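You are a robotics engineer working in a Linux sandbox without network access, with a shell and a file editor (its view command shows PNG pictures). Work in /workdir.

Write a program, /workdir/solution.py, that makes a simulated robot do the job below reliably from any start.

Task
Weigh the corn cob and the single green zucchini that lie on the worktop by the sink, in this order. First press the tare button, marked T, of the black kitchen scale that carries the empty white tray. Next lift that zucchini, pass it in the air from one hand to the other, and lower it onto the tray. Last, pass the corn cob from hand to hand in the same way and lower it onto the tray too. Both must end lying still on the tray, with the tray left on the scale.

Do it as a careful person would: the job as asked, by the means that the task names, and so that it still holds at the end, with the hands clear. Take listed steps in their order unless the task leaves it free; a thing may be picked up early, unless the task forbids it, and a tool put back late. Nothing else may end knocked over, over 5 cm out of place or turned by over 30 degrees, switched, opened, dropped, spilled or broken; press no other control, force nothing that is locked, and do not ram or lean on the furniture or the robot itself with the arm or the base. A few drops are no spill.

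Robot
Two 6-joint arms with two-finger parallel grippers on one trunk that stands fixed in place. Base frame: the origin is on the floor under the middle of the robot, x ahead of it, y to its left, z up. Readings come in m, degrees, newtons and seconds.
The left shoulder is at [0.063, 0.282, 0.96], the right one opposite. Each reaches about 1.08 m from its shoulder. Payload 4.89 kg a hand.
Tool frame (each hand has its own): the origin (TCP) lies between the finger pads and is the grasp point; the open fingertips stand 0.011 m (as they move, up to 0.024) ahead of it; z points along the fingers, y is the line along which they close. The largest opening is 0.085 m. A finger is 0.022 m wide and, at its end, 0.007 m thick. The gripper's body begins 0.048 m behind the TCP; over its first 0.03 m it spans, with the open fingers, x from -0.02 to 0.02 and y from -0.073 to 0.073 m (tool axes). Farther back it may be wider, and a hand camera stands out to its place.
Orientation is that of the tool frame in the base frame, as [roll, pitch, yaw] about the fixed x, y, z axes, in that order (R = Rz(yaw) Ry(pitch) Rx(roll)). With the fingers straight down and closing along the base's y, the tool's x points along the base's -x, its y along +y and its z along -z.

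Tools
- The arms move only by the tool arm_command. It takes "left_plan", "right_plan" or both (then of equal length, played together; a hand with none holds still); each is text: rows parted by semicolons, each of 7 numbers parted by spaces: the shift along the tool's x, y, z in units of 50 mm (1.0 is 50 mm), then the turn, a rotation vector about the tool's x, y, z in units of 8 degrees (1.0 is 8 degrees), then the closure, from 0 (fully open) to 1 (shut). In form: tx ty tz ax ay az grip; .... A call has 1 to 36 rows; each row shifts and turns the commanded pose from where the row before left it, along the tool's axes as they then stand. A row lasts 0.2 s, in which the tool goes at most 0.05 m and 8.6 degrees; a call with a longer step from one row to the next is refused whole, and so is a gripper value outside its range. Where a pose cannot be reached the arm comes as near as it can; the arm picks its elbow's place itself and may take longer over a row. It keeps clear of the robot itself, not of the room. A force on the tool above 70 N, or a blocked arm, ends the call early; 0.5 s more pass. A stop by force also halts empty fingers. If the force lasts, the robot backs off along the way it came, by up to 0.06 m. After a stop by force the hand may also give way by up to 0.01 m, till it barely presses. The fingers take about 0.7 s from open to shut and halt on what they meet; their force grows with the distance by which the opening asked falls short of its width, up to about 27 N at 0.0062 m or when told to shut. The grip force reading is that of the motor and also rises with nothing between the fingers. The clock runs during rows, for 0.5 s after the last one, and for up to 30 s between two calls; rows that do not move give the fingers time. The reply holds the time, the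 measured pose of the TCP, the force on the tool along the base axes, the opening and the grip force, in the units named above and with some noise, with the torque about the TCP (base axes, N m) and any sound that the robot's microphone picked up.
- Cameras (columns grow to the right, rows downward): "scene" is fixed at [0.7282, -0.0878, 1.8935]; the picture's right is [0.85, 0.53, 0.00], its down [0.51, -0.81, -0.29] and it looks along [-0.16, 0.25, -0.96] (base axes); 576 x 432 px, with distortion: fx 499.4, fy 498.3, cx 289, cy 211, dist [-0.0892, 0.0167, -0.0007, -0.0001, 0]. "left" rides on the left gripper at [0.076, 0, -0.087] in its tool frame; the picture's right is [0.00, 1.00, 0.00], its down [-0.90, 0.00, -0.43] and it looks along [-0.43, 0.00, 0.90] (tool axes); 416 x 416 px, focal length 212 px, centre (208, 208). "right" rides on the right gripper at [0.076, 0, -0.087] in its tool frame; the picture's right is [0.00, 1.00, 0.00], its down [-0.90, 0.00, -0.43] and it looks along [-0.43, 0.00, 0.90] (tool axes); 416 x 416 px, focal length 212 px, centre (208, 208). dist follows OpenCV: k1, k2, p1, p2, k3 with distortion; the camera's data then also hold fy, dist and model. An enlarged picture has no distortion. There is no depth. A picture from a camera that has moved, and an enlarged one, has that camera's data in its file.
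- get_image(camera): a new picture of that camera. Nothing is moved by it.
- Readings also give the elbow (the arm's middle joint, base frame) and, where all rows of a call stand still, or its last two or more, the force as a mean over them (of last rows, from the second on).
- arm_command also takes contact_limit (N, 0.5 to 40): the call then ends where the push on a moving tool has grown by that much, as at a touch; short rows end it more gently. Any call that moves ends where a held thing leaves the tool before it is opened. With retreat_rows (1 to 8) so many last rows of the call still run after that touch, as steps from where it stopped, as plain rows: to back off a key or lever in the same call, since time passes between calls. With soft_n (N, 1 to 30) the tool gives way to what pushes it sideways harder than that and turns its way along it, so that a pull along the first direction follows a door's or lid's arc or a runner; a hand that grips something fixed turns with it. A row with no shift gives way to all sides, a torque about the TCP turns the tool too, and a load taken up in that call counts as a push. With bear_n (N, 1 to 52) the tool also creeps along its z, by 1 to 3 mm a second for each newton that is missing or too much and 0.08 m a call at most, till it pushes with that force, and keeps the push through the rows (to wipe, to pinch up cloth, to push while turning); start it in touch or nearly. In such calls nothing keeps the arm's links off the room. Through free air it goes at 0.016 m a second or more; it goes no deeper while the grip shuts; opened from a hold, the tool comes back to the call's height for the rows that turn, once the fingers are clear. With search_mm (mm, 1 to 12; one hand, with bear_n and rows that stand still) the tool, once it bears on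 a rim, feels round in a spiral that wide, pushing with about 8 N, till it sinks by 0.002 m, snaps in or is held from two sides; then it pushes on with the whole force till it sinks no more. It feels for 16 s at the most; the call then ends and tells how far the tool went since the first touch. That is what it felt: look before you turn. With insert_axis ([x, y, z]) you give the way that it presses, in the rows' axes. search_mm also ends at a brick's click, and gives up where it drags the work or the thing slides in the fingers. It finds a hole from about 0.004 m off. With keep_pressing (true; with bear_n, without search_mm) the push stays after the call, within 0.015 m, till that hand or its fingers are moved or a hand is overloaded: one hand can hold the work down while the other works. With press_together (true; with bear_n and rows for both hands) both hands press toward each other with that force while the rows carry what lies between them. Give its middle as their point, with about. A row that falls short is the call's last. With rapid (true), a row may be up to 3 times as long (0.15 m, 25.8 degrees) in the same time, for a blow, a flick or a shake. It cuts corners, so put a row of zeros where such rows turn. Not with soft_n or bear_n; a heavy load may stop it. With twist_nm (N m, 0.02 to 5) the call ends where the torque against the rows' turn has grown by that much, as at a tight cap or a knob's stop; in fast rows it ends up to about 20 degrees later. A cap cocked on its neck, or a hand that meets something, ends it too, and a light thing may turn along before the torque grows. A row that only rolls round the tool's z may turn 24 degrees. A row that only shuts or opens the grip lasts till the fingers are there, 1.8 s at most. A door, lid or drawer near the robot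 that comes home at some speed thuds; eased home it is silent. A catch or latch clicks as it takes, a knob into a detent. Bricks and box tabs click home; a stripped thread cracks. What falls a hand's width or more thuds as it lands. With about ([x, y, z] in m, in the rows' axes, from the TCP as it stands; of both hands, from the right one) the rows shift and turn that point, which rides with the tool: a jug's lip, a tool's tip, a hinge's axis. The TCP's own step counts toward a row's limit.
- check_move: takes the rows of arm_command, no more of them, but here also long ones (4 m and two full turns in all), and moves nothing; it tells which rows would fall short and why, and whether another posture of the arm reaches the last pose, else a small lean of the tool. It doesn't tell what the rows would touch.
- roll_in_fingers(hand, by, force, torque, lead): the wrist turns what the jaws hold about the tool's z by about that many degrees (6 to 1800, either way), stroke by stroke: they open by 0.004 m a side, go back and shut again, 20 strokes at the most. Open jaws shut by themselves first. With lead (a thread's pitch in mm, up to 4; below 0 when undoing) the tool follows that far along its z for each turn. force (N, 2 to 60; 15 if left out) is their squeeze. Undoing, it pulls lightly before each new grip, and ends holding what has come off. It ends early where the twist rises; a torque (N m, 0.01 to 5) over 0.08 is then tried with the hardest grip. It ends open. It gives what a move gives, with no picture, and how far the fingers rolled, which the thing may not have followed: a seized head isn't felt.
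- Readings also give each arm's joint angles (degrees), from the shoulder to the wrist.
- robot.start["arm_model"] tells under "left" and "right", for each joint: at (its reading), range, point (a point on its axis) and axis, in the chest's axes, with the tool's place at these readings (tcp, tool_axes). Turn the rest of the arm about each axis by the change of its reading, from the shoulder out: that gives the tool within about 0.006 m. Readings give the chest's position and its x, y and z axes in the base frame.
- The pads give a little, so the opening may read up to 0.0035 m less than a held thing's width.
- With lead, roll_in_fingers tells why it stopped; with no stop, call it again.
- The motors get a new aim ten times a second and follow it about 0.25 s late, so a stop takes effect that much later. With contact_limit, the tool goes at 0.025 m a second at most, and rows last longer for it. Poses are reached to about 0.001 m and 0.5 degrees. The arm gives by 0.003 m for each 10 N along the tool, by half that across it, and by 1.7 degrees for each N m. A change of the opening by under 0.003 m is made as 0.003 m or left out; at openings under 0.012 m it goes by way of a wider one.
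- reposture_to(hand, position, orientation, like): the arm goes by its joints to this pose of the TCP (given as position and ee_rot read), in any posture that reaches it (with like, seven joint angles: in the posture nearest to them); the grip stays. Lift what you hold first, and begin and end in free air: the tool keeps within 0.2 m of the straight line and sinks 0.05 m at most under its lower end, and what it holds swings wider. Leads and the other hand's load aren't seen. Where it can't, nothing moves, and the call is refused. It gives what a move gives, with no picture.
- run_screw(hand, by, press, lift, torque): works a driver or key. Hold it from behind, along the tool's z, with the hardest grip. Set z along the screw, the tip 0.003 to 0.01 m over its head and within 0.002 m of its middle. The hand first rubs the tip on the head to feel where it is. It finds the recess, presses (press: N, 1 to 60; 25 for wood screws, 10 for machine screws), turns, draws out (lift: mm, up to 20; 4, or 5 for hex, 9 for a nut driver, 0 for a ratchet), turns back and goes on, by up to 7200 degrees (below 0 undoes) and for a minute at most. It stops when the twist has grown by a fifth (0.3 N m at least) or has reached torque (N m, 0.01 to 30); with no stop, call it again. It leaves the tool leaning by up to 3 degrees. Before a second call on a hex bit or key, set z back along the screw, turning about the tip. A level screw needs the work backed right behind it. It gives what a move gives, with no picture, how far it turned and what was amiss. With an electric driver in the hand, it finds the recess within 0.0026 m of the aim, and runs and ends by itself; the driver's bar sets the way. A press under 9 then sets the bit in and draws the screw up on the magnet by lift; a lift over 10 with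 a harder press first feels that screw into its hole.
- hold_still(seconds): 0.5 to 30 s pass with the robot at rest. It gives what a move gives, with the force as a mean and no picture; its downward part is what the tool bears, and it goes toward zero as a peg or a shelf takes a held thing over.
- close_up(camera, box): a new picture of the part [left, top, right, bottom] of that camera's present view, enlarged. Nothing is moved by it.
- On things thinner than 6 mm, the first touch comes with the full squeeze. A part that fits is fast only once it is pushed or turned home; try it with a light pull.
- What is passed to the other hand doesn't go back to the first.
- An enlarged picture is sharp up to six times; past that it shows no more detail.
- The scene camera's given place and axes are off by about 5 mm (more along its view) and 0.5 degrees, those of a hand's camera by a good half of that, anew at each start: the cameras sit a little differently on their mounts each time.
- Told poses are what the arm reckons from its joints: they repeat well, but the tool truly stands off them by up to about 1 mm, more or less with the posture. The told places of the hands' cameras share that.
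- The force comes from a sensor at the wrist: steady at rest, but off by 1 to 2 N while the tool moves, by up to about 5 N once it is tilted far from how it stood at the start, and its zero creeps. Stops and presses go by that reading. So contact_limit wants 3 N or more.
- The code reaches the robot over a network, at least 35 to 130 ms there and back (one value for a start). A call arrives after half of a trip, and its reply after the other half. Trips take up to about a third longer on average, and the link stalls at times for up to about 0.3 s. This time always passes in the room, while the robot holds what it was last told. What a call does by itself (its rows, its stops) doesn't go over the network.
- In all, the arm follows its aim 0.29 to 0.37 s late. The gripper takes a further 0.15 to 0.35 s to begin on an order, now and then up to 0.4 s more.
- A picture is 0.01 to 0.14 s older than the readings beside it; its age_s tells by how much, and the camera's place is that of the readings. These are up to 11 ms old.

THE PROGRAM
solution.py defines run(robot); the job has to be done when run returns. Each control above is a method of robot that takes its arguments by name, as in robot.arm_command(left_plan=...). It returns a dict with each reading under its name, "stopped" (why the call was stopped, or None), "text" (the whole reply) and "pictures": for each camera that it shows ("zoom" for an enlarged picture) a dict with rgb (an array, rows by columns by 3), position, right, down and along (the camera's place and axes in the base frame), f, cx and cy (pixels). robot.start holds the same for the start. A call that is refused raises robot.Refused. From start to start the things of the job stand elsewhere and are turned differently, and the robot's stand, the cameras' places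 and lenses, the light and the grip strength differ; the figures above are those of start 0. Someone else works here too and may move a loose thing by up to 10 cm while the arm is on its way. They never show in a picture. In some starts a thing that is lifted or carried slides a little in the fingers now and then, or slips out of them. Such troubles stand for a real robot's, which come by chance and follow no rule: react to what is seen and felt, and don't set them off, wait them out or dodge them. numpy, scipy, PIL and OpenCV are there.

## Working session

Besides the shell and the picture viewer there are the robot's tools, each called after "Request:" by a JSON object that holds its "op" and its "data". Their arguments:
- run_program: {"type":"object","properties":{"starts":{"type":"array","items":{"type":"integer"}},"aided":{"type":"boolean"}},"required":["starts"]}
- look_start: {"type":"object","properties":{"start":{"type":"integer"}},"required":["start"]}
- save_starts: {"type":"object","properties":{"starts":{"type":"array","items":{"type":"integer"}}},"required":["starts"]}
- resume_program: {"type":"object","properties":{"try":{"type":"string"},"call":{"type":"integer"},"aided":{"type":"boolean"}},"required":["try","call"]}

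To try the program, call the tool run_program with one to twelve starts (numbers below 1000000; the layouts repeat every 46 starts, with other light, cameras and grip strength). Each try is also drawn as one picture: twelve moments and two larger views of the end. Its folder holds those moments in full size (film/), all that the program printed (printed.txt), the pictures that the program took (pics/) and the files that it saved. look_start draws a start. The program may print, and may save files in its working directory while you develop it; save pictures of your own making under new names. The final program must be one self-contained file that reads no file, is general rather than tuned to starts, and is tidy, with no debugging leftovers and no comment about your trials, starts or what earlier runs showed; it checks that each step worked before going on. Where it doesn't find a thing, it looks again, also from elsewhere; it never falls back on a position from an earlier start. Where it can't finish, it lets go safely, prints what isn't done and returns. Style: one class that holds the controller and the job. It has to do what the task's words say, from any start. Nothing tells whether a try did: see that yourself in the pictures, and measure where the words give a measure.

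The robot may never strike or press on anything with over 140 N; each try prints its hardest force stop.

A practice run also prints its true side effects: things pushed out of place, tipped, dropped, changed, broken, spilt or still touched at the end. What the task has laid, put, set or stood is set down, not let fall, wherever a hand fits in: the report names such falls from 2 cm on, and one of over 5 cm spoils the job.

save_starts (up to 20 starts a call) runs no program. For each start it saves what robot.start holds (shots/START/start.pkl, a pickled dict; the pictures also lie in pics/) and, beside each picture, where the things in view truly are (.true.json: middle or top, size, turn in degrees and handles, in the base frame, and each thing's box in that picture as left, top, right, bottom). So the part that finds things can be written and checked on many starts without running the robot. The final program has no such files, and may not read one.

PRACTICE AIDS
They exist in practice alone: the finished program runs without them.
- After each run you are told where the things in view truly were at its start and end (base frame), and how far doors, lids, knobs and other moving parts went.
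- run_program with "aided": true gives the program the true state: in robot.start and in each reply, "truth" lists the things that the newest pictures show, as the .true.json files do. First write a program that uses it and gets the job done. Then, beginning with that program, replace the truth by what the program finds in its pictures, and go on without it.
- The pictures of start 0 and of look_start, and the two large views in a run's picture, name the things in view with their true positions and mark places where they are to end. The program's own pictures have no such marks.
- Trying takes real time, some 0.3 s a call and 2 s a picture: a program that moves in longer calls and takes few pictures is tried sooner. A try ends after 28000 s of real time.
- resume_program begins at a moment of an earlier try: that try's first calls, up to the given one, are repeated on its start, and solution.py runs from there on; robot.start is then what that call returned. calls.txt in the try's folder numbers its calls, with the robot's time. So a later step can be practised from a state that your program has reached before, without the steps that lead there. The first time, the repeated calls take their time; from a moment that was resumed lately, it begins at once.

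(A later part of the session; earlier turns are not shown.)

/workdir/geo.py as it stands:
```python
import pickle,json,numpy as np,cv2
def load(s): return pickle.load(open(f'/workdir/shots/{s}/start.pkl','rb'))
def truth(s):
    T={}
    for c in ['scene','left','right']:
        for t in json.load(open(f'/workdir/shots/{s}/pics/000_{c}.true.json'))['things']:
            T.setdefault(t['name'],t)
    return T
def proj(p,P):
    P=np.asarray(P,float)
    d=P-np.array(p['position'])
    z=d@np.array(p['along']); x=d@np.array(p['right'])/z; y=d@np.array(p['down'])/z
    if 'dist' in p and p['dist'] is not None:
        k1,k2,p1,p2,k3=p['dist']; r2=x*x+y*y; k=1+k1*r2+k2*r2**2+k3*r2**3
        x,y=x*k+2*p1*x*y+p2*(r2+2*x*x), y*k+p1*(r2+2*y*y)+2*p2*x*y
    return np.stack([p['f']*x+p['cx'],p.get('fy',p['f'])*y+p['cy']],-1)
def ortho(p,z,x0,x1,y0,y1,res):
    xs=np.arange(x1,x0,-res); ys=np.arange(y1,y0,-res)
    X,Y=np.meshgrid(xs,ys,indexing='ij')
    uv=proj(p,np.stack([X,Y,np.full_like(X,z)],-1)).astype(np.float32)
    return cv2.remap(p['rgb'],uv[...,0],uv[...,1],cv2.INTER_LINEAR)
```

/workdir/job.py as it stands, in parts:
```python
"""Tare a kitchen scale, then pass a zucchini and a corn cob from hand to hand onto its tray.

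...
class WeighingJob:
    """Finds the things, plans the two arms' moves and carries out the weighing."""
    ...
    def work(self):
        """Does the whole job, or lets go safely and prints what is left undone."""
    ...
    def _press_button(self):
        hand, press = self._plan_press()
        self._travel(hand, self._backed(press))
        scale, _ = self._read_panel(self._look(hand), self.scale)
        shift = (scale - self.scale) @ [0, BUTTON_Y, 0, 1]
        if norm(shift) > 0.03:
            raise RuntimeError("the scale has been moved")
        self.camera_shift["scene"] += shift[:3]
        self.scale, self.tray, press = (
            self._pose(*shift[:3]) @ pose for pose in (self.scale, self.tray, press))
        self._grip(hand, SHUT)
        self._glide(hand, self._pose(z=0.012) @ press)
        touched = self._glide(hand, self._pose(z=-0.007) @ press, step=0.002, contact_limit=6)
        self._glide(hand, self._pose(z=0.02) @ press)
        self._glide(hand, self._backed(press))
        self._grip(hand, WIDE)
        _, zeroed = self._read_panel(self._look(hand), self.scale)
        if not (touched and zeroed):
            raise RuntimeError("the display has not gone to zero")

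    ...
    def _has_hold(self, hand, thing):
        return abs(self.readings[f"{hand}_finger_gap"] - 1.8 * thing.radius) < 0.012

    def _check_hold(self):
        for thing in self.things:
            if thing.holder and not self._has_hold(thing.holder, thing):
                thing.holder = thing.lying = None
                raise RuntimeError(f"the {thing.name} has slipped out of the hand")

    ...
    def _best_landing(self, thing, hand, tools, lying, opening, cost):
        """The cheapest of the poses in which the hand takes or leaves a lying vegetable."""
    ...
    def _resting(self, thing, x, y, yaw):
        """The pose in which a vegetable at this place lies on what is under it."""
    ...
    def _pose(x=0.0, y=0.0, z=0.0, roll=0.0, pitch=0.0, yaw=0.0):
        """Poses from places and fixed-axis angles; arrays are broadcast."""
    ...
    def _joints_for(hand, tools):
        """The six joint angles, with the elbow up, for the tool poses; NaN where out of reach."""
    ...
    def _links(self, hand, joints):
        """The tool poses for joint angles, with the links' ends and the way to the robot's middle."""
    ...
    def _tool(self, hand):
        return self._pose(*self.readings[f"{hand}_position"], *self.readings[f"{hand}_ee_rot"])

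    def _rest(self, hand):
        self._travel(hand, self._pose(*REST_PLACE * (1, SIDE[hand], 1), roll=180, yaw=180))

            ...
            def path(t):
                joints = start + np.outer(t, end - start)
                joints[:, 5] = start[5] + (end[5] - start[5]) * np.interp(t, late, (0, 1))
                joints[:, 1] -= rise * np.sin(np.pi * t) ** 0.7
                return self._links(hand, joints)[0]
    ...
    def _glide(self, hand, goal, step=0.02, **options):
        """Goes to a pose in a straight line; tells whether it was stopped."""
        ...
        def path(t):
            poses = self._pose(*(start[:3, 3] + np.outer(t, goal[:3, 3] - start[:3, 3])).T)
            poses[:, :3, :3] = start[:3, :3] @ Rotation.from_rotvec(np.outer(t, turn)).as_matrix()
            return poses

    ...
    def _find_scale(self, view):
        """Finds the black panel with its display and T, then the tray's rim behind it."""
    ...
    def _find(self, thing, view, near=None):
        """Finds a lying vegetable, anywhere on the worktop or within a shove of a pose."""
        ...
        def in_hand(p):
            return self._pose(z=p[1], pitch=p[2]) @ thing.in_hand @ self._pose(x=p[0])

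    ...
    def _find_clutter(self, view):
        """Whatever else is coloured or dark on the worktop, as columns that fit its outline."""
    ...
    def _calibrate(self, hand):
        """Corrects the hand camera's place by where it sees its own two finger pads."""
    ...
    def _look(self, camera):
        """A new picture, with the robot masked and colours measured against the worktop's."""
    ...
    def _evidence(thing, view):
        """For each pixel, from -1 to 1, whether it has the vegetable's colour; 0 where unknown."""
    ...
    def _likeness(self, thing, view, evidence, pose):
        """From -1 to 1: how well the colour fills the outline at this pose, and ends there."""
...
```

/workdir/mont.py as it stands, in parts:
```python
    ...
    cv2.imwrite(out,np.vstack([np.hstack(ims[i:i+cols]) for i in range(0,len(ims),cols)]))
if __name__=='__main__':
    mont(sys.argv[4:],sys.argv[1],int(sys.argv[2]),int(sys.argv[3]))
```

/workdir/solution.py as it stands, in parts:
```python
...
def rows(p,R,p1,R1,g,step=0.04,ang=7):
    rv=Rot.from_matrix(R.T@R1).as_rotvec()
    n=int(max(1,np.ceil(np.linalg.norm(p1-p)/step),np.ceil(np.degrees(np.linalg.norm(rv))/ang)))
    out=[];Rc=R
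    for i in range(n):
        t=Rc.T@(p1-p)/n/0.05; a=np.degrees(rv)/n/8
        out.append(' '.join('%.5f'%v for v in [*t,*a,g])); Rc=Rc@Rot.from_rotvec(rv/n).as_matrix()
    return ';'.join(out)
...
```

```bash
cd /workdir; cat > fake.py <<'E'
"""Offline stand-in that serves the saved start pictures."""
import sys; sys.path.insert(0,'/workdir')
from geo import *
import job
class Still:
    class Refused(Exception): pass
    def __init__(s,n): s.start=load(n)
    def get_image(s,camera): return {'pictures':{camera:s.start['pictures'][camera]}}
    def close_up(s,camera,box):
        p=s.start['pictures'][camera]; k=4
        x0,y0,x1,y1=box; q=dict(p); q.pop('fy',0); q.pop('dist',0)
        K=np.array([[p['f'],0,p['cx']],[0,p.get('fy',p['f']),p['cy']],[0,0,1]]); K2=np.array([[p['f']*k,0,(p['cx']-x0)*k],[0,p['f']*k,(p['cy']-y0)*k],[0,0,1]])
        m=cv2.initUndistortRectifyMap(K,np.array(p.get('dist',[0]*5),float),None,K2,((x1-x0)*k,(y1-y0)*k),cv2.CV_32FC1)
        q.update(rgb=cv2.remap(p['rgb'],*m,cv2.INTER_CUBIC),f=K2[0,0],cx=K2[0,2],cy=K2[1,2]); return {'pictures':{'zoom':q}}
def yaw(P): return np.degrees(np.arctan2(P[1,0],P[0,0]))
def wrap(a): return (a+180)%360-180
E
cat > tmp/e.py <<'E'
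import sys,time; sys.path.insert(0,'/workdir')
from fake import *
J=job.WeighingJob(Still(0))
rng=np.random.default_rng(0)
for h in ('left','right'):
    q=np.column_stack([rng.uniform(-30,30,50),rng.uniform(0,60,50),rng.uniform(20,100,50),rng.uniform(60,150,50),rng.uniform(30,150,50),rng.uniform(-170,170,50)])
    print('ik/fk',abs(J._joints_for(h,J._links(h,q)[0])-q).max(), (J._joints_for(h,J._tool(h))-np.delete(J.readings[h+'_joint angles'],2)).round(2))
ims=[];C=[]
for s in range(30):
    J=job.WeighingJob(Still(s)); T=truth(s); t0=time.time()
    for h in ('left','right'): J._calibrate(h); C.append(J.camera_shift[h])
    t1=time.time(); v=J._look('scene'); ok=J._find_scale(v); t2=time.time()
    b=(J.scale@[0,-0.055,0,1])[:2]-T['kitchen scale tare button']['centre'][:2]
    out=f"{s} cal {(J.camera_shift['left']*1000).round(1)} {(J.camera_shift['right']*1000).round(1)} ok {ok} btn {(b*1000).round()} y{yaw(J.scale):.1f} tray {((J.tray[:2,3]-T['corn tray']['centre'][:2]-b)*1000).round()} y{yaw(J.tray):.1f}"
    for th in J.things:
        f=J._find(th,v); t=T[th.name]
        out+=f" | {((th.lying[:2,3]-t['centre'][:2]-b)*1000).round()} {wrap(yaw(th.lying)-t['yaw']):.0f} L{J._likeness(th,v,J._evidence(th,v),th.lying):.2f}" if f else ' | NONE'
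    t3=time.time(); J._find_clutter(v); print(out, np.round([t1-t0,t2-t1,t3-t2],1))
    o=ortho(J.robot.start['pictures']['scene'],0.93,0.5,1.3,-0.7,0.6,0.004).copy()
    if J.clutter is not None:
        for x,y,z in J.clutter.data: o[int((1.3-x)/0.004),min(int((0.6-y)/0.004),324)]=(int((z-0.91)*2900),0,255-int((z-0.91)*2900))
    ims.append(o)
print(np.mean(C,0)*1000,np.std(C,0)*1000)
cv2.imwrite('tmp/m.png',np.vstack([np.hstack(ims[i:i+5]) for i in range(0,20,5)])[...,::-1])
E
python3 tmp/e.py
```

```text
ik/fk 2.3092638912203256e-13 [-0.04  0.01  0.01  0.01  0.   -0.04]
ik/fk 1.2079226507921703e-13 [ 0.03  0.    0.04  0.04  0.03 -0.07]
0 cal [1.7 1.1 3.6] [-4.4  2.9  0.3] ok True btn [3. 6.] y1.3 tray [-1. -3.] y-0.2 | [1. 0.] 1 L0.82 | [-0. -1.] -0 L0.95 [0.2 0.3 0.4]
1 cal [1.5 0.6 0.4] [-1.9  0.2  2.9] ok True btn [ 3. 11.] y-0.0 tray [ 0. -0.] y-0.0 | [ 1. -1.] -0 L0.87 | [-0.  3.] 0 L0.92 [0.2 0.3 0.4]
2 cal [ 1.6 -1.1  3.4] [-0.3  0.5  4.4] ok True btn [4. 3.] y0.8 tray [-1.  2.] y0.8 | NONE | [3. 2.] 0 L0.90 [0.2 0.3 0.3]
3 cal [ 0. -1.  6.] [ 0.3  0.7 -4.6] ok True btn [2. 2.] y-0.3 tray [0. 1.] y-0.3 | [1. 2.] 0 L0.84 | [ 3. -4.] -0 L0.91 [0.2 0.3 0.4]
4 cal [ 2.7  2.4 -1.6] [-2.7  0.9  6.6] ok True btn [-12.  -1.] y0.1 tray [-3.  2.] y1.6 | [-5.  2.] 1 L0.88 | [-4.  4.] 0 L0.90 [0.2 0.3 0.3]
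5 cal [ 0.4  2.5 -0.1] [-4.   2.9 -1.4] ok True btn [6. 9.] y0.3 tray [-0. -2.] y0.3 | [ 2. -1.] -0 L0.76 | [ 4. -1.] 0 L0.96 [0.2 0.3 0.3]
6 cal [-1.6  3.4  2.6] [-2.6 -0.9  3.6] ok True btn [-4. -9.] y-0.3 tray [0. 1.] y1.2 | [1. 2.] 0 L0.77 | [3. 4.] -0 L0.90 [0.2 0.3 0.4]
7 cal [-3.2  0.5  1.3] [-2.1  2.1 -1.5] ok True btn [-0. -3.] y-0.9 tray [-1.  3.] y0.6 | [1. 2.] -1 L0.73 | [-1.  5.] -0 L0.88 [0.2 0.3 0.4]
8 cal [-0.8 -1.6 -0.7] [ 0.4 -0.9  4.2] ok True btn [-3.  5.] y1.1 tray [-3.  1.] y-0.4 | [ 2. -1.] -1 L0.81 | [-2.  4.] 1 L0.87 [0.2 0.3 0.4]
9 cal [-0.4 -0.2 -2.6] [ 0.2  2.4 -2.4] ok True btn [-3. -9.] y-1.0 tray [ 1. -1.] y-1.0 | [ 7. -2.] -1 L0.77 | [-0.  2.] -0 L0.96 [0.2 0.3 0.4]
10 cal [-1.1  1.   1.2] [ 2.6 -1.9 -3.4] ok True btn [1. 4.] y0.3 tray [ 1. -1.] y0.3 | [0. 2.] -0 L0.83 | [3. 3.] 1 L0.95 [0.2 0.3 0.4]
11 cal [-4.  -1.5  5. ] [-0.4 -0.6 -0.4] ok True btn [ 4. 10.] y0.5 tray [-1.  1.] y0.5 | [-2.  0.] 1 L0.75 | [0. 3.] 0 L0.91 [0.2 0.3 0.4]
12 cal [-0.5 -2.6  1.8] [-0.8 -2.6 -2. ] ok True btn [-10.  -7.] y-0.2 tray [ 0. -0.] y-0.2 | [2. 0.] -1 L0.93 | [4. 1.] 1 L0.95 [0.2 0.3 0.4]Traceback (most recent call last):
  File "/workdir/tmp/e.py", line 13, in <module>
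    b=(J.scale@[0,-0.055,0,1])[:2]-T['kitchen scale tare button']['centre'][:2]
       ~~~~~~~^~~~~~~~~~~~~~~
TypeError: unsupported operand type(s) for @: 'NoneType' and 'list'
```

```bash
cd /workdir; cat > tmp/f.py <<'E'
import sys,time; sys.path.insert(0,'/workdir')
from fake import *
class D(job.WeighingJob):
    def _match(s,*a,**k):
        r=super()._match(*a,**k); s.log.append((r[0][:2,3].round(3).tolist(),round(yaw(r[0])),round(r[1],2))); return r
ims=[]
for s in range(30):
    J=D(Still(s)); J.log=[]; T=truth(s)
    v=J._look('scene'); ok=J._find_scale(v); f=[J._find(t,v) for t in J.things]
    print(s,ok,f,[l[2] for l in J.log], J.log if not(ok and all(f)) else '')
    if s in (2,13):
        e=J._evidence(J.things[0],v); ims.append(np.hstack([v.rgb*(1-0.5*v.hidden[...,None]),np.repeat(128+127*e[...,None],3,2)]))
cv2.imwrite('tmp/m.png',np.vstack(ims).astype(np.uint8)[...,::-1])
E
python3 tmp/f.py
```

```text
0 True [np.True_, np.True_] [1.71, 0.45, 0.84, 0.94] 
1 True [np.True_, np.True_] [1.74, 0.39, 0.87, 0.91] 
2 True [np.False_, np.True_] [1.69, 0.49, 0.59, 0.88] [([0.769, 0.174], 0, 1.69), ([0.893, 0.174], 1, 0.49), ([0.697, 0.351], -150, 0.59), ([0.667, -0.057], 180, 0.88)]
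3 True [np.True_, np.True_] [1.7, 0.41, 0.85, 0.89] 
4 True [np.True_, np.True_] [1.74, 0.31, 0.91, 0.9] 
5 True [np.True_, np.True_] [1.74, 0.45, 0.79, 0.96] 
6 True [np.True_, np.True_] [1.71, 0.32, 0.79, 0.91] 
7 True [np.True_, np.True_] [1.74, 0.32, 0.73, 0.81] 
8 True [np.True_, np.True_] [1.75, 0.48, 0.84, 0.86] 
9 True [np.True_, np.True_] [1.75, 0.46, 0.79, 0.93] 
10 True [np.True_, np.True_] [1.65, 0.34, 0.84, 0.94] 
11 True [np.True_, np.True_] [1.74, 0.41, 0.78, 0.88] 
12 True [np.True_, np.True_] [1.75, 0.45, 0.93, 0.94] 
13 False [np.True_, np.True_] [1.68, 0.93, 0.9] [([0.781, -0.069], 0, 1.68), ([0.976, 0.225], -130, 0.93), ([0.961, -0.288], 170, 0.9)]
14 True [np.True_, np.True_] [1.73, 0.31, 0.89, 0.8] 
15 True [np.True_, np.True_] [1.73, 0.31, 0.67, 0.91] 
16 True [np.True_, np.True_] [1.76, 0.4, 0.89, 0.94] 
17 True [np.True_, np.True_] [1.71, 0.47, 0.79, 0.89] 
18 True [np.False_, np.True_] [1.73, 0.35, 0.61, 0.9] [([0.76, 0.111], 0, 1.73), ([0.886, 0.108], 0, 0.35), ([0.634, 0.33], 160, 0.61), ([0.673, -0.108], -10, 0.9)]
19 True [np.True_, np.True_] [1.66, 0.44, 0.62, 0.85] 
20 True [np.True_, np.True_] [1.76, 0.45, 0.78, 0.92] 
21 True [np.True_, np.True_] [1.77, 0.38, 0.9, 0.93] 
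22 True [np.True_, np.True_] [1.72, 0.34, 0.71, 0.83] 
23 True [np.False_, np.True_] [1.68, 0.42, 0.53, 0.87] [([0.769, 0.21], 0, 1.68), ([0.894, 0.207], -1, 0.42), ([0.682, 0.381], -120, 0.53), ([0.784, -0.024], -160, 0.87)]
24 True [np.True_, np.True_] [1.56, 0.37, 0.73, 0.85] 
25 True [np.True_, np.True_] [1.74, 0.31, 0.74, 0.86] 
26 True [np.True_, np.True_] [1.71, 0.43, 0.69, 0.84] 
27 True [np.True_, np.True_] [1.74, 0.4, 0.79, 0.92] 
28 True [np.True_, np.True_] [1.76, 0.29, 0.91, 0.89] 
29 True [np.True_, np.True_] [1.5, 0.49, 0.91, 0.85] 
```

View /workdir/tmp/m.png

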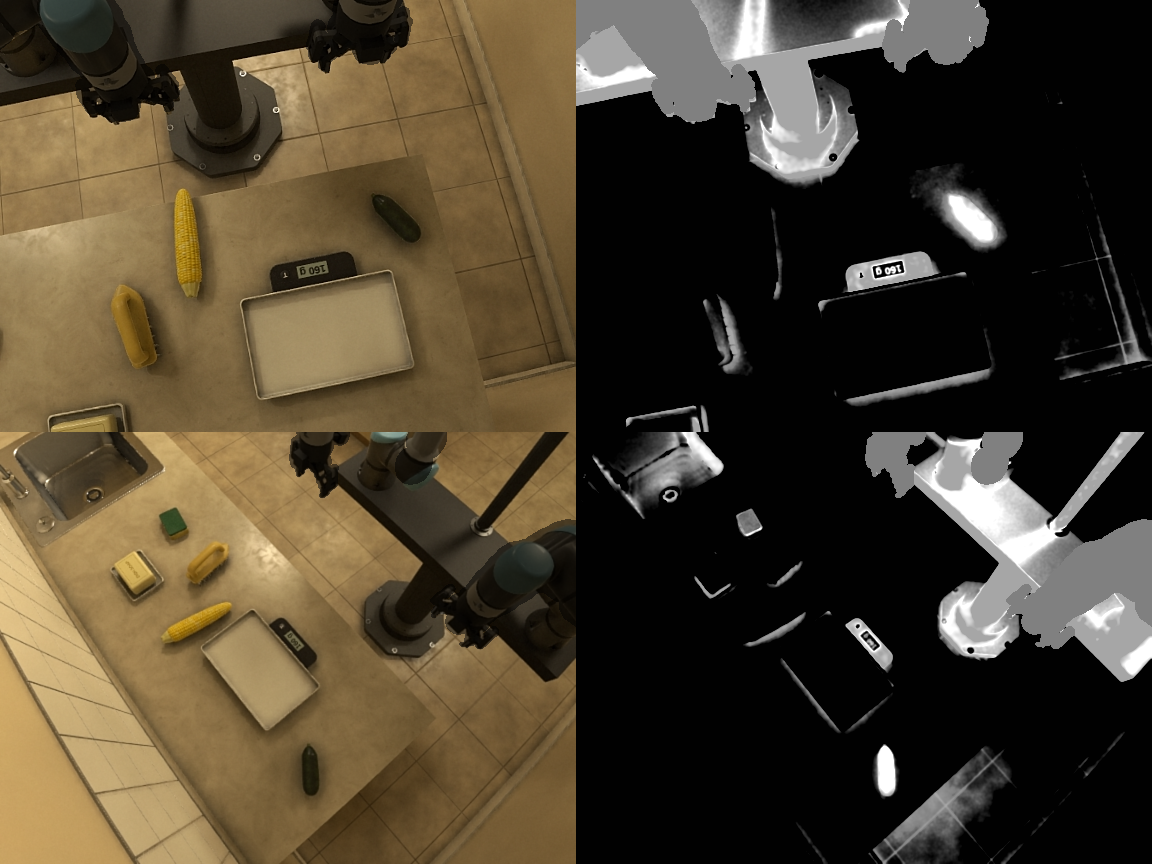

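```bash
cd /workdir; cat > kin.py <<'E'
"""Kinematic stand-in robot with true perception, for testing the planners offline."""
import sys,time,io,contextlib; sys.path.insert(0,'/workdir')
from fake import *
from scipy.spatial.transform import Rotation as Rot
from scipy.spatial import cKDTree
import warnings; warnings.filterwarnings('ignore',message='Gimbal')
W=job.WeighingJob; P=W._pose
class Kin:
    class Refused(Exception): pass
    def __init__(s,n,shove=None):
        s.start=load(n); s.T=truth(n); s.tool={h:P(*s.start[h+'_position'],*s.start[h+'_ee_rot']) for h in job.SIDE}
        s.gap={h:0.085 for h in job.SIDE}; s.t=0; s.held={}; s.trace=[]
        s.veg={k:P(*s.T[k]['centre'],yaw=s.T[k]['yaw']) for k in ('zucchini','corn cob')}
        if shove: shove(s)
    def reply(s,stopped=None):
        r={'stopped':stopped,'text':''}
        for h in job.SIDE:
            r[h+'_position']=s.tool[h][:3,3].tolist(); r[h+'_ee_rot']=Rot.from_matrix(s.tool[h][:3,:3]).as_euler('xyz',degrees=True).tolist(); r[h+'_finger_gap']=s.gap[h]
            r[h+'_joint angles']=np.insert(W._joints_for(h,s.tool[h]),2,0)
        return r
    def hold_still(s,seconds): return s.reply()
    def arm_command(s,left_plan=None,right_plan=None,contact_limit=None):
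        h='left' if left_plan else 'right'; rows=np.array([r.split() for r in (left_plan or right_plan).split(';')],float); s.t+=0.5
        assert len(rows)<=36
        for r in rows:
            assert np.linalg.norm(r[:3])<=1.0 and np.linalg.norm(r[3:6])*8<=8.6,r
            M=np.eye(4); M[:3,3]=r[:3]*0.05; M[:3,:3]=Rot.from_rotvec(r[3:6]*8,degrees=True).as_matrix(); q0=W._joints_for(h,s.tool[h]); s.tool[h]=s.tool[h]@M; s.t+=0.2
            q=W._joints_for(h,s.tool[h])
            if np.isnan(q).any() or abs(q-q0).max()>40 or abs(q[5])>175: print('!!BAD JOINTS',h,q0.round(),q.round())
            want=0.085*(1-r[6]); s.gap[h]=want
            for k in s.veg:
                if (h,k) in s.held:
                    if want>0.05: del s.held[h,k]
                    else: s.veg[k]=s.tool[h]@s.held[h,k]; s.gap[h]=0.043; s.trace.append((k,*s.veg[k][:3,3]))
                    if contact_limit and s.veg[k][2,3]<0.954: return s.reply('touch')
                elif want<0.01 and np.linalg.norm(s.veg[k][:3,3]-s.tool[h][:3,3])<0.06 and not contact_limit and not abs(rows[:,:6]).max()>1e-4:
                    s.held[h,k]=np.linalg.inv(s.tool[h])@s.veg[k]; s.gap[h]=0.043
            if contact_limit and s.gap[h]<0.01 and s.tool[h][2,3]<0.954: return s.reply('touch')
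        return s.reply()
def clutter(T):
    tr=np.array(T['corn tray']['centre']); pts=[]
    b=P(tr[0]-0.087,tr[1]-0.359,0.91,yaw=10)
    for x in np.arange(-0.08,0.081,0.005):
        for y in np.arange(-0.03,0.031,0.005):
            for z in np.arange(0.015,0.086,0.01):
                if (x/0.085)**4+(y/(0.034 if z<0.05 else 0.022))**4<1: pts.append((b@[x,y,z,1])[:3])
    return np.array(pts)
class TJ(W):
    def _calibrate(s,h): pass
    def _look(s,c): return None
    def _read_panel(s,v,g): return s.scale,True
    def _survey(s,*n):
        for h in job.SIDE: s._rest(h)
        c=s.robot.T['corn tray']['centre']; s.tray=P(c[0],c[1]); s.scale=P(c[0]-0.126,c[1]); s.clutter=cKDTree(np.vstack([clutter(s.robot.T),s.bumps]))
        for t in s.things: s._find(t,None)
    def _find(s,t,v,near=None):
        V=s.robot.veg[t.name]; t.lying=s._resting(t,V[0,3],V[1,3],yaw(V)); return True
    def _track(s,t,c): s._check_hold()
    def _cheapest(s,*a,**k):
        r=W._cheapest(*a,**k); s.last=r[1]; return r
    def _plan_pick(s,t,h):
        t0=time.time(); r=super()._plan_pick(t,h)
        if len(h)>1: print('pick',r.hand[0],desc(t.lying,r.tool),'op',r.opening,'el%.0f'%s._joints_for(r.hand,r.tool)[2],'c%.1f'%s._best_landing(t,r.hand,r.tool[None],t.lying[None],np.array([r.opening]),np.zeros(1))[1],'%.1fs'%(time.time()-t0))
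        return r
    def _plan_meeting(s,t):
        t0=time.time(); r=super()._plan_meeting(t); V=r.giver@t.in_hand
        print('meet',V[:3,3].round(2),'yaw%.0f'%yaw(V),'turn%.0f'%np.degrees(np.arctan2(r.turn[2,1],r.turn[1,1])),'c%.1f'%s.last,'%.1fs'%(time.time()-t0)); return r
    def _plan_placing(s,t,h,g,*a):
        r=super()._plan_placing(t,h,g,*a)
        if len(g)==1:
            V=r.tool@t.in_hand; print('put',(V[:2,3]-s.tray[:2,3]).round(3),'yaw%.0f'%yaw(V),desc(V,r.tool),'el%.0f'%s._joints_for(h,r.tool)[2],'c%.1f'%s.last)
        return r
def desc(V,tool):
    H=np.linalg.inv(V)@tool; z=H[:3,2]; d=np.hypot(H[1,3],H[2,3])/np.hypot(z[1],z[2]); s=H[0,3]+d*z[0]
    return 's%.0f d%.0f lean%.0f roll%.0f skew%.0f cam%s'%(s*1000,d*1000,np.degrees(np.arcsin(-z[0]*np.sign(s))),np.degrees(np.arcsin(tool[2,1])),np.degrees(np.arcsin(H[0,1])),'O' if H[0,0]*s>0 else 'I')
def one(n,shove=None):
    R=Kin(n,shove); b=io.StringIO(); t0=time.time()
    with contextlib.redirect_stdout(b): TJ(R).work()
    L=[l for l in b.getvalue().splitlines() if not l.startswith('The ')]
    return f'== {n} T{R.t:.0f} cpu{time.time()-t0:.0f} zmax {max([t[3] for t in R.trace]+[0]):.2f} xmin {min([t[1] for t in R.trace]+[9]):.2f}\n  '+'\n  '.join(L)
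if __name__=='__main__':
    for n in map(int,sys.argv[1:]): print(one(n),flush=True)
E
OMP_NUM_THREADS=1 python3 kin.py 0 3 5 6 17 23
```

```text
== 0 T135 cpu7 zmax 1.04 xmin 0.64
  pick l s-22 d4 lean0 roll0 skew0 camO op 0.085 el78 c0.0 0.2s
  meet [0.84 0.   1.02] yaw-105 turn-30 c0.5 1.2s
  put [ 0.036 -0.025] yaw-105 s22 d9 lean40 roll5 skew0 camI el35 c0.8
  pick r s-26 d4 lean10 roll0 skew0 camO op 0.085 el97 c0.0 0.2s
  meet [ 0.84 -0.    1.02] yaw30 turn-75 c1.0 0.1s
  put [-0.036  0.   ] yaw90 s18 d4 lean10 roll0 skew0 camO el43 c0.7
  Done: the zucchini and the corn cob lie still on the tared scale's tray.
== 3 T152 cpu6 zmax 1.07 xmin 0.84
  pick l s22 d8 lean-0 roll-7 skew-0 camO op 0.085 el36 c0.2 0.2s
  meet [0.84 0.   1.02] yaw75 turn30 c0.9 0.5s
  put [ 0.    -0.075] yaw-15 s-22 d9 lean40 roll0 skew0 camO el35 c4.9
  pick r s-26 d12 lean0 roll28 skew0 camO op 0.085 el24 c2.2 0.2s
  meet [0.84 0.   1.02] yaw105 turn30 c1.0 0.1s
  put [0.   0.05] yaw135 s18 d4 lean40 roll0 skew0 camO el31 c3.4
  Done: the zucchini and the corn cob lie still on the tared scale's tray.
== 5 T144 cpu6 zmax 1.07 xmin 0.76
  pick l s-30 d16 lean37 roll-21 skew7 camO op 0.085 el10 c2.8 0.1s
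  meet [0.84 0.   1.02] yaw-45 turn30 c0.6 0.5s
  put [-0.012 -0.075] yaw180 s12 d9 lean25 roll5 skew0 camO el33 c5.4
  pick r s-26 d4 lean10 roll0 skew0 camO op 0.085 el83 c0.0 0.2s
  meet [ 0.84 -0.    1.02] yaw90 turn15 c0.5 0.1s
  put [0.   0.05] yaw135 s18 d4 lean40 roll0 skew0 camO el37 c3.3
  Done: the zucchini and the corn cob lie still on the tared scale's tray.
== 6 T135 cpu8 zmax 1.05 xmin 0.84
  pick l s-30 d16 lean47 roll-21 skew7 camI op 0.085 el13 c5.3 0.2s
  meet [0.84 0.   1.02] yaw-75 turn15 c0.4 1.2s
  put [ 0.036 -0.025] yaw-105 s12 d9 lean40 roll5 skew0 camI el37 c0.8
  pick r s26 d4 lean40 roll0 skew0 camO op 0.085 el30 c0.2 0.3s
  meet [0.84 0.   1.02] yaw-120 turn30 c0.4 0.2s
  put [-0.036  0.   ] yaw-90 s-18 d4 lean10 roll0 skew-0 camI el40 c1.1
  Done: the zucchini and the corn cob lie still on the tared scale's tray.
== 17 T142 cpu9 zmax 1.06 xmin 0.73
  pick l s-22 d4 lean-0 roll0 skew0 camO op 0.085 el83 c0.0 0.3s
  meet [0.78 0.   1.02] yaw0 turn75 c1.1 1.3s
  put [-0.024 -0.075] yaw135 s22 d9 lean10 roll-10 skew0 camI el31 c3.0
  pick r s26 d4 lean-10 roll0 skew0 camI op 0.085 el28 c1.3 0.4s
  meet [0.84 0.1  1.02] yaw-0 turn-90 c1.3 0.2s
  put [0.    0.025] yaw-60 s-18 d4 lean25 roll0 skew0 camO el40 c0.2
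  Done: the zucchini and the corn cob lie still on the tared scale's tray.
== 23 T138 cpu10 zmax 1.08 xmin 0.68
  pick l s-22 d4 lean-0 roll0 skew-0 camI op 0.085 el94 c0.0 0.3s
  meet [0.84 0.   1.02] yaw-165 turn-90 c1.0 1.7s
  put [ 0.012 -0.075] yaw-135 s22 d9 lean40 roll0 skew0 camO el46 c1.2
  pick r s26 d4 lean10 roll0 skew-0 camO op 0.085 el70 c0.0 0.4s
  meet [ 0.84 -0.    1.02] yaw-165 turn75 c0.7 0.2s
  put [-0.012  0.025] yaw60 s-18 d4 lean10 roll0 skew-0 camI el48 c0.6
  Done: the zucchini and the corn cob lie still on the tared scale's tray.
```

```bash
cd /workdir; cat > dev.py <<'E'
"""Practice harness: records calls, compares the vision with the truth, optionally uses the truth."""
import sys,pickle,time,copy; sys.path.insert(0,'/workdir')
import numpy as np, job
from numpy.linalg import inv
W=job.WeighingJob; P=W._pose
def yaw(V): return np.degrees(np.arctan2(V[1,0],V[0,0]))
def wrap(a): return (a+180)%360-180
class Rec:
    def __init__(s,r): s.r=r; s.start=r.start; s.Refused=r.Refused; s.n=0; s.truth={}; s.t=0
    def __getattr__(s,k):
        def f(**a):
            s.n+=1; r=getattr(s.r,k)(**a); s.t=r.get('time',s.t)
            if r.get('pictures'): s.truth={t['name']:t for t in r.get('truth',[])}
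            extra=[l for l in r['text'].splitlines() if not l.startswith(('time','left_','right_','chest','left joints','right joints'))] if k=='arm_command' else []
            if extra:
                h='left' if 'left_plan' in a else 'right'
                print(f'  [{s.n} t{s.t}]',h,r[h+'_position'],r[h+'_wrist_force'],r[h+'_finger_gap'],' / '.join(e[:110] for e in extra))
            return r
        return f
def true_pose(t,like):
    c=[P(*t['centre'],pitch=sg*t['tilt'],yaw=t['yaw']) for sg in (1,-1)]
    return max(c,key=lambda V:abs(V[:3,0]@like[:3,0]))
class Dev(W):
    USE=False
    def __init__(s,r): s.data=[]; s.seen=[]; s.truths=[]; super().__init__(r)
    def _look(s,c):
        v=super()._look(c); s.seen.append(v); s.truths.append(s.robot.truth); v.n=s.robot.n; return v
    def pack(s,v): return dict(camera=v.camera,rgb=v.rgb.astype(np.uint8),position=v.position,axes=v.axes,focal=v.focal,centre=v.centre,distortion=v.distortion,n=getattr(v,'n',0))
    def ctx(s): return dict(readings={k:v for k,v in s.readings.items() if k not in('pictures','text','truth','arm_model')},scale=s.scale,tray=s.tray,things=copy.deepcopy([(t.lying,t.holder,t.in_hand) for t in s.things]))
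    def _calibrate(s,h):
        super()._calibrate(h); print('  cal',h,(s.camera_shift[h]*1000).round(1))
    def _read_panel(s,v,g):
        s.data.append(dict(kind='panel',views=[s.pack(v)],guess=g))
        r=super()._read_panel(v,g); t=s.robot.truth.get('kitchen scale tare button')
        if t: print('  panel',v.camera,(((r[0]@[0,-0.055,0,1])[:2]-t['centre'][:2])*1000).round(1),round(yaw(r[0]),1),r[1])
        return r
    def _find(s,t,v,near=None):
        tr=s.truths[-1].get(t.name); c=s.ctx(); f=super()._find(t,v,near)
        s.data.append(dict(kind='find',name=t.name,views=[s.pack(v)],near=near,truth=tr,**c))
        if tr:
            print(f'  find[{v.n}]',v.camera,t.name,tr['centre'],tr['yaw'],tr['tilt'],'err',*((((t.lying[:3,3]-tr['centre'])*1000).round(),round(wrap(yaw(t.lying)-tr['yaw']))) if f else ('NOT FOUND',)))
            if s.USE: t.lying=s._resting(t,*tr['centre'][:2],tr['yaw']); return True
        return f
    def _track(s,t,cams):
        c=s.ctx(); old=t.in_hand; super()._track(t,cams); tool=s._tool(t.holder); k=len(cams)
        tr=next((x[t.name] for x in s.truths[-k:] if t.name in x),None)
        s.data.append(dict(kind='track',name=t.name,views=[s.pack(v) for v in s.seen[-k:]],truth=tr,**c))
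        pit=lambda H:np.degrees(np.arctan2(H[2,0],H[0,0]))
        if tr:
            H=inv(tool)@true_pose(tr,tool@t.in_hand)
            print(f'  track[{s.robot.n}]',cams,'gap',s.readings[t.holder+'_finger_gap'],'true-prior',((H-old)[:3,3]*1000).round(),round(wrap(pit(H)-pit(old))),'err',((t.in_hand-H)[:3,3]*1000).round(),round(wrap(pit(t.in_hand)-pit(H))),'skew',round(np.degrees(H[1,0])))
            if s.USE:
                t.in_hand=P(pitch=-wrap(pit(H)-pit(old)))@old; t.in_hand[:3,3]=H[:3,3]*(1,0,1)
        else: print(f'  track[{s.robot.n}]',cams,'change',((t.in_hand-old)[:3,3]*1000).round(),round(wrap(pit(t.in_hand)-pit(old))))
def go(robot,use):
    Dev.USE=use; J=Dev(Rec(robot))
    try: J.work()
    finally: pickle.dump(J.data,open('data.pkl','wb'))
E
cat > solution.py <<'E'
import sys; sys.path.insert(0,'/workdir')
import dev
def run(robot): dev.go(robot,True)
E
```

```text
(no output)
```

Request:
{"op": "run_program", "data": {"starts": [0], "aided": true}}

```text
start 0: the program ran to its end; ended at 172 s after 82 calls; force stops 0; side effects: none; picture: runs/005_start0/film.png
truly, at the start (base frame, m): kitchen scale tare button middle [0.764, 0.05, 0.929], slid to -0.0 (shut 0.0, open 0.002); zucchini middle [0.778, 0.303, 0.933], turned -8.0 degrees; corn tray middle [0.89, 0.105, 0.937], turned -90.0 degrees; corn cob middle [0.647, -0.078, 0.933], turned 31.0 degrees
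truly, at the end (base frame, m): kitchen scale tare button middle [0.764, 0.05, 0.929], slid to -0.0 (shut 0.0, open 0.002); zucchini middle [0.778, 0.303, 0.933], turned -8.0 degrees; corn tray middle [0.89, 0.105, 0.937], turned -90.0 degrees; corn cob middle [0.647, -0.078, 0.933], turned 31.0 degrees
truly, parts that move: kitchen scale tare button slides from 0 (shut) to 2 (open) mm: -0 at the start, -0 to 2 on the way, -0 at the end
  cal left [2.2 0.8 3.8]
  cal right [-4.1  2.9  0.3]
  panel scene [3.  4.8] 0.0 False
  find[5] scene zucchini [0.778, 0.303, 0.933] -8.0 0 err [ 4.  7. -1.] 0
  find[5] scene corn cob [0.647, -0.078, 0.933] 31.0 2 err [3. 5. 1.] 0
  panel left [0.7 0.5] 1.6 False
  [11 t19.6] left [0.7643, 0.0504, 0.9516] [-1.0, 0.8, 5.7] 0.0 heard: click
  panel left [0.5 0.3] 1.4 True
Taring: the display has not gone to zero.
  panel scene [1.  0.7] 0.5 True
  find[18] scene zucchini [0.778, 0.303, 0.933] -8.0 0 err [ 2.  2. -1.] 0
  find[18] scene corn cob [0.647, -0.078, 0.933] 31.0 2 err [0. 1. 1.] 0
  panel left [0.8 0.2] 1.3 True
  [24 t47.6] left [0.7649, 0.0502, 0.9513] [-0.7, 0.8, 4.7] 0.0 heard: click
  panel left [0.5 0.2] 1.3 True
Taring: the display has not gone to zero.
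  panel scene [0.5 0.3] 0.0 True
  find[31] scene zucchini [0.778, 0.303, 0.933] -8.0 0 err [ 2.  2. -1.] 0
  find[31] scene corn cob [0.647, -0.078, 0.933] 31.0 2 err [-0. -0.  1.] 0
  panel left [ 1.6 -0.6] 2.4 True
  [37 t75.4] left [0.7653, 0.0488, 0.9515] [-0.7, 0.5, 4.8] 0.0 heard: click
  panel left [0.3 0.6] 1.3 True
Taring: the display has not gone to zero.
  panel scene [ 1.5 -0.8] 0.0 True
  find[44] scene zucchini [0.778, 0.303, 0.933] -8.0 0 err [ 3.  1. -1.] 0
  find[44] scene corn cob [0.647, -0.078, 0.933] 31.0 2 err [ 1. -1.  1.] 0
  panel left [0.7 0.3] 1.6 True
  [50 t102.9] left [0.7646, 0.0494, 0.9516] [-1.1, 1.0, 4.8] 0.0 heard: click
  panel left [1.  0.5] 1.9 True
Taring: the display has not gone to zero.
  panel scene [1.  0.3] 0.3 True
  find[57] scene zucchini [0.778, 0.303, 0.933] -8.0 0 err [ 2.  2. -1.] 0
  find[57] scene corn cob [0.647, -0.078, 0.933] 31.0 2 err [0. 0. 1.] 0
  panel left [0.7 0.7] 1.3 True
  [63 t130.6] left [0.7642, 0.0501, 0.9514] [-0.2, 0.5, 3.3] 0.0 heard: click
  panel left [0.8 0.2] 1.8 True
Taring: the display has not gone to zero.
  panel scene [0.5 0.7] -0.0 True
  find[70] scene zucchini [0.778, 0.303, 0.933] -8.0 0 err [ 2.  3. -1.] 0
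  find[70] scene corn cob [0.647, -0.078, 0.933] 31.0 2 err [0. 1. 1.] 0
  panel left [0.7 0.2] 1.6 True
  [76 t158.2] left [0.7648, 0.0497, 0.9514] [0.2, 0.4, 3.1] 0.0 heard: click
  panel left [1.5 1.6] 2.5 True
Taring: the display has not gone to zero.
Giving up: the scale could not be tared.
Not done: pressing the tare button; weighing the zucchini; weighing the corn cob.
```

```bash
cd /workdir; python3 - <<'E'
s=open('job.py').read()
s=s.replace("touched = self._glide(hand, self._pose(z=-0.007) @ press, step=0.002, contact_limit=6)","self._glide(hand, self._pose(z=-0.007) @ press, step=0.002, contact_limit=6)")
s=s.replace("if not (touched and zeroed):","if not zeroed:")
open('job.py','w').write(s)
E
```

```text
(no output)
```

Request:
{"op": "run_program", "data": {"starts": [0], "aided": true}}

```text
start 0: the program ran to its end; ended at 887 s after 325 calls; force stops 0; side effects: zucchini was dropped, not set down; zucchini was let fall 18 cm into its place; picture: runs/006_start0/film.png
truly, at the start (base frame, m): kitchen scale tare button middle [0.764, 0.05, 0.929], slid to -0.0 (shut 0.0, open 0.002); zucchini middle [0.778, 0.303, 0.933], turned -8.0 degrees; corn tray middle [0.89, 0.105, 0.937], turned -90.0 degrees; corn cob middle [0.647, -0.078, 0.933], turned 31.0 degrees
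truly, at the end (base frame, m): kitchen scale tare button middle [0.764, 0.05, 0.929], slid to -0.0 (shut 0.0, open 0.002); zucchini middle [0.653, 0.033, 0.93], turned 107.0 degrees; corn tray middle [0.886, 0.12, 0.937], turned -93.0 degrees; corn cob middle [0.647, -0.081, 0.933], turned 12.0 degrees
truly, parts that move: kitchen scale tare button slides from 0 (shut) to 2 (open) mm: -0 at the start, -0 to 2 on the way, -0 at the end
 76 N / stops so far: 1
  track[307] ['left'] gap 0.0423 true-prior [ 0. -2.  0.] 0 err [-1.  2. 10.] 17 skew -9
  [308 t842.1] left [0.8537, 0.0162, 1.0276] [-0.4, 2.1, -2.6] 0.0423 hardest press of base, trunk or arm so far: 76 N / stops so far: 1
  [309 t847.2] right [0.8064, -0.0645, 1.0882] [0.3, -1.4, 0.0] 0.0851 hardest press of base, trunk or arm so far: 76 N / stops so far: 1
  track[311] ['left', 'right'] gap 0.0423 true-prior [-1. -2. -1.] 17 err [-1.  2.  3.] -11 skew 8
  [312 t852.5] right [0.3591, -0.2988, 1.2007] [0.4, 0.1, 0.4] 0.0851 hardest press of base, trunk or arm so far: 76 N / stops so far: 1
  track[313] ['left'] gap 0.0423 true-prior [-0. -2. -0.] 0 err [-0.  2. 10.] -1 skew 8
Weighing the zucchini: the second hand got no hold.
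  [314 t859.0] left [0.6884, 0.0696, 0.9961] [0.0, 0.7, -1.5] 0.0423 hardest press of base, trunk or arm so far: 76 N / stops so far: 1
  track[315] ['left'] gap 0.0423 true-prior [ 0. -1.  0.] -62 err [-2.  1.  8.] 55 skew 0
  [316 t867.5] left [0.7069, 0.0538, 1.0305] [0.2, 3.0, -2.3] 0.0423 hardest press of base, trunk or arm so far: 76 N / stops so far: 1
  [317 t871.6] left [0.6963, 0.0565, 1.0133] [0.4, 2.8, -2.4] 0.0423 hardest press of base, trunk or arm so far: 76 N / stops so far: 1
  track[318] ['left'] gap 0.0423 true-prior [-1. -1. -0.] 75 err [ 0.  1. 16.] -10 skew 0
Setting the zucchini down: no place for it can be reached.
  [319 t874.7] left [0.6961, 0.0566, 0.987] [0.6, 2.8, -0.5] 0.0423 hardest press of base, trunk or arm so far: 76 N / stops so far: 1 / stopped in row 12 (left hand): the force on the tool changed by as much as was asked; the commanded pose now l
  [320 t876.4] left [0.6961, 0.0566, 0.987] [0.1, 2.8, -1.1] 0.0655 hardest press of base, trunk or arm so far: 76 N / stops so far: 1
  [321 t879.8] left [0.663, 0.1128, 1.032] [0.5, 2.7, -1.9] 0.0655 hardest press of base, trunk or arm so far: 76 N / stops so far: 1
  [322 t881.8] left [0.663, 0.1129, 1.0321] [0.5, 2.7, -1.7] 0.0851 hardest press of base, trunk or arm so far: 76 N / stops so far: 1
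  [323 t886.6] left [0.3616, 0.3011, 1.2015] [0.5, 0.6, -0.4] 0.0851 hardest press of base, trunk or arm so far: 76 N / stops so far: 1
  panel scene [ 1.5 -0.3] 0.0 True
  find[324] scene zucchini [0.653, 0.033, 0.93] 107.0 160 err [ 0. -1.  2.] 0
  find[324] scene corn cob [0.647, -0.081, 0.933] 12.0 23 err [ 1. -0.  1.] 0
Giving up: the zucchini could not be put on the tray.
Not done: weighing the zucchini; weighing the corn cob.
```

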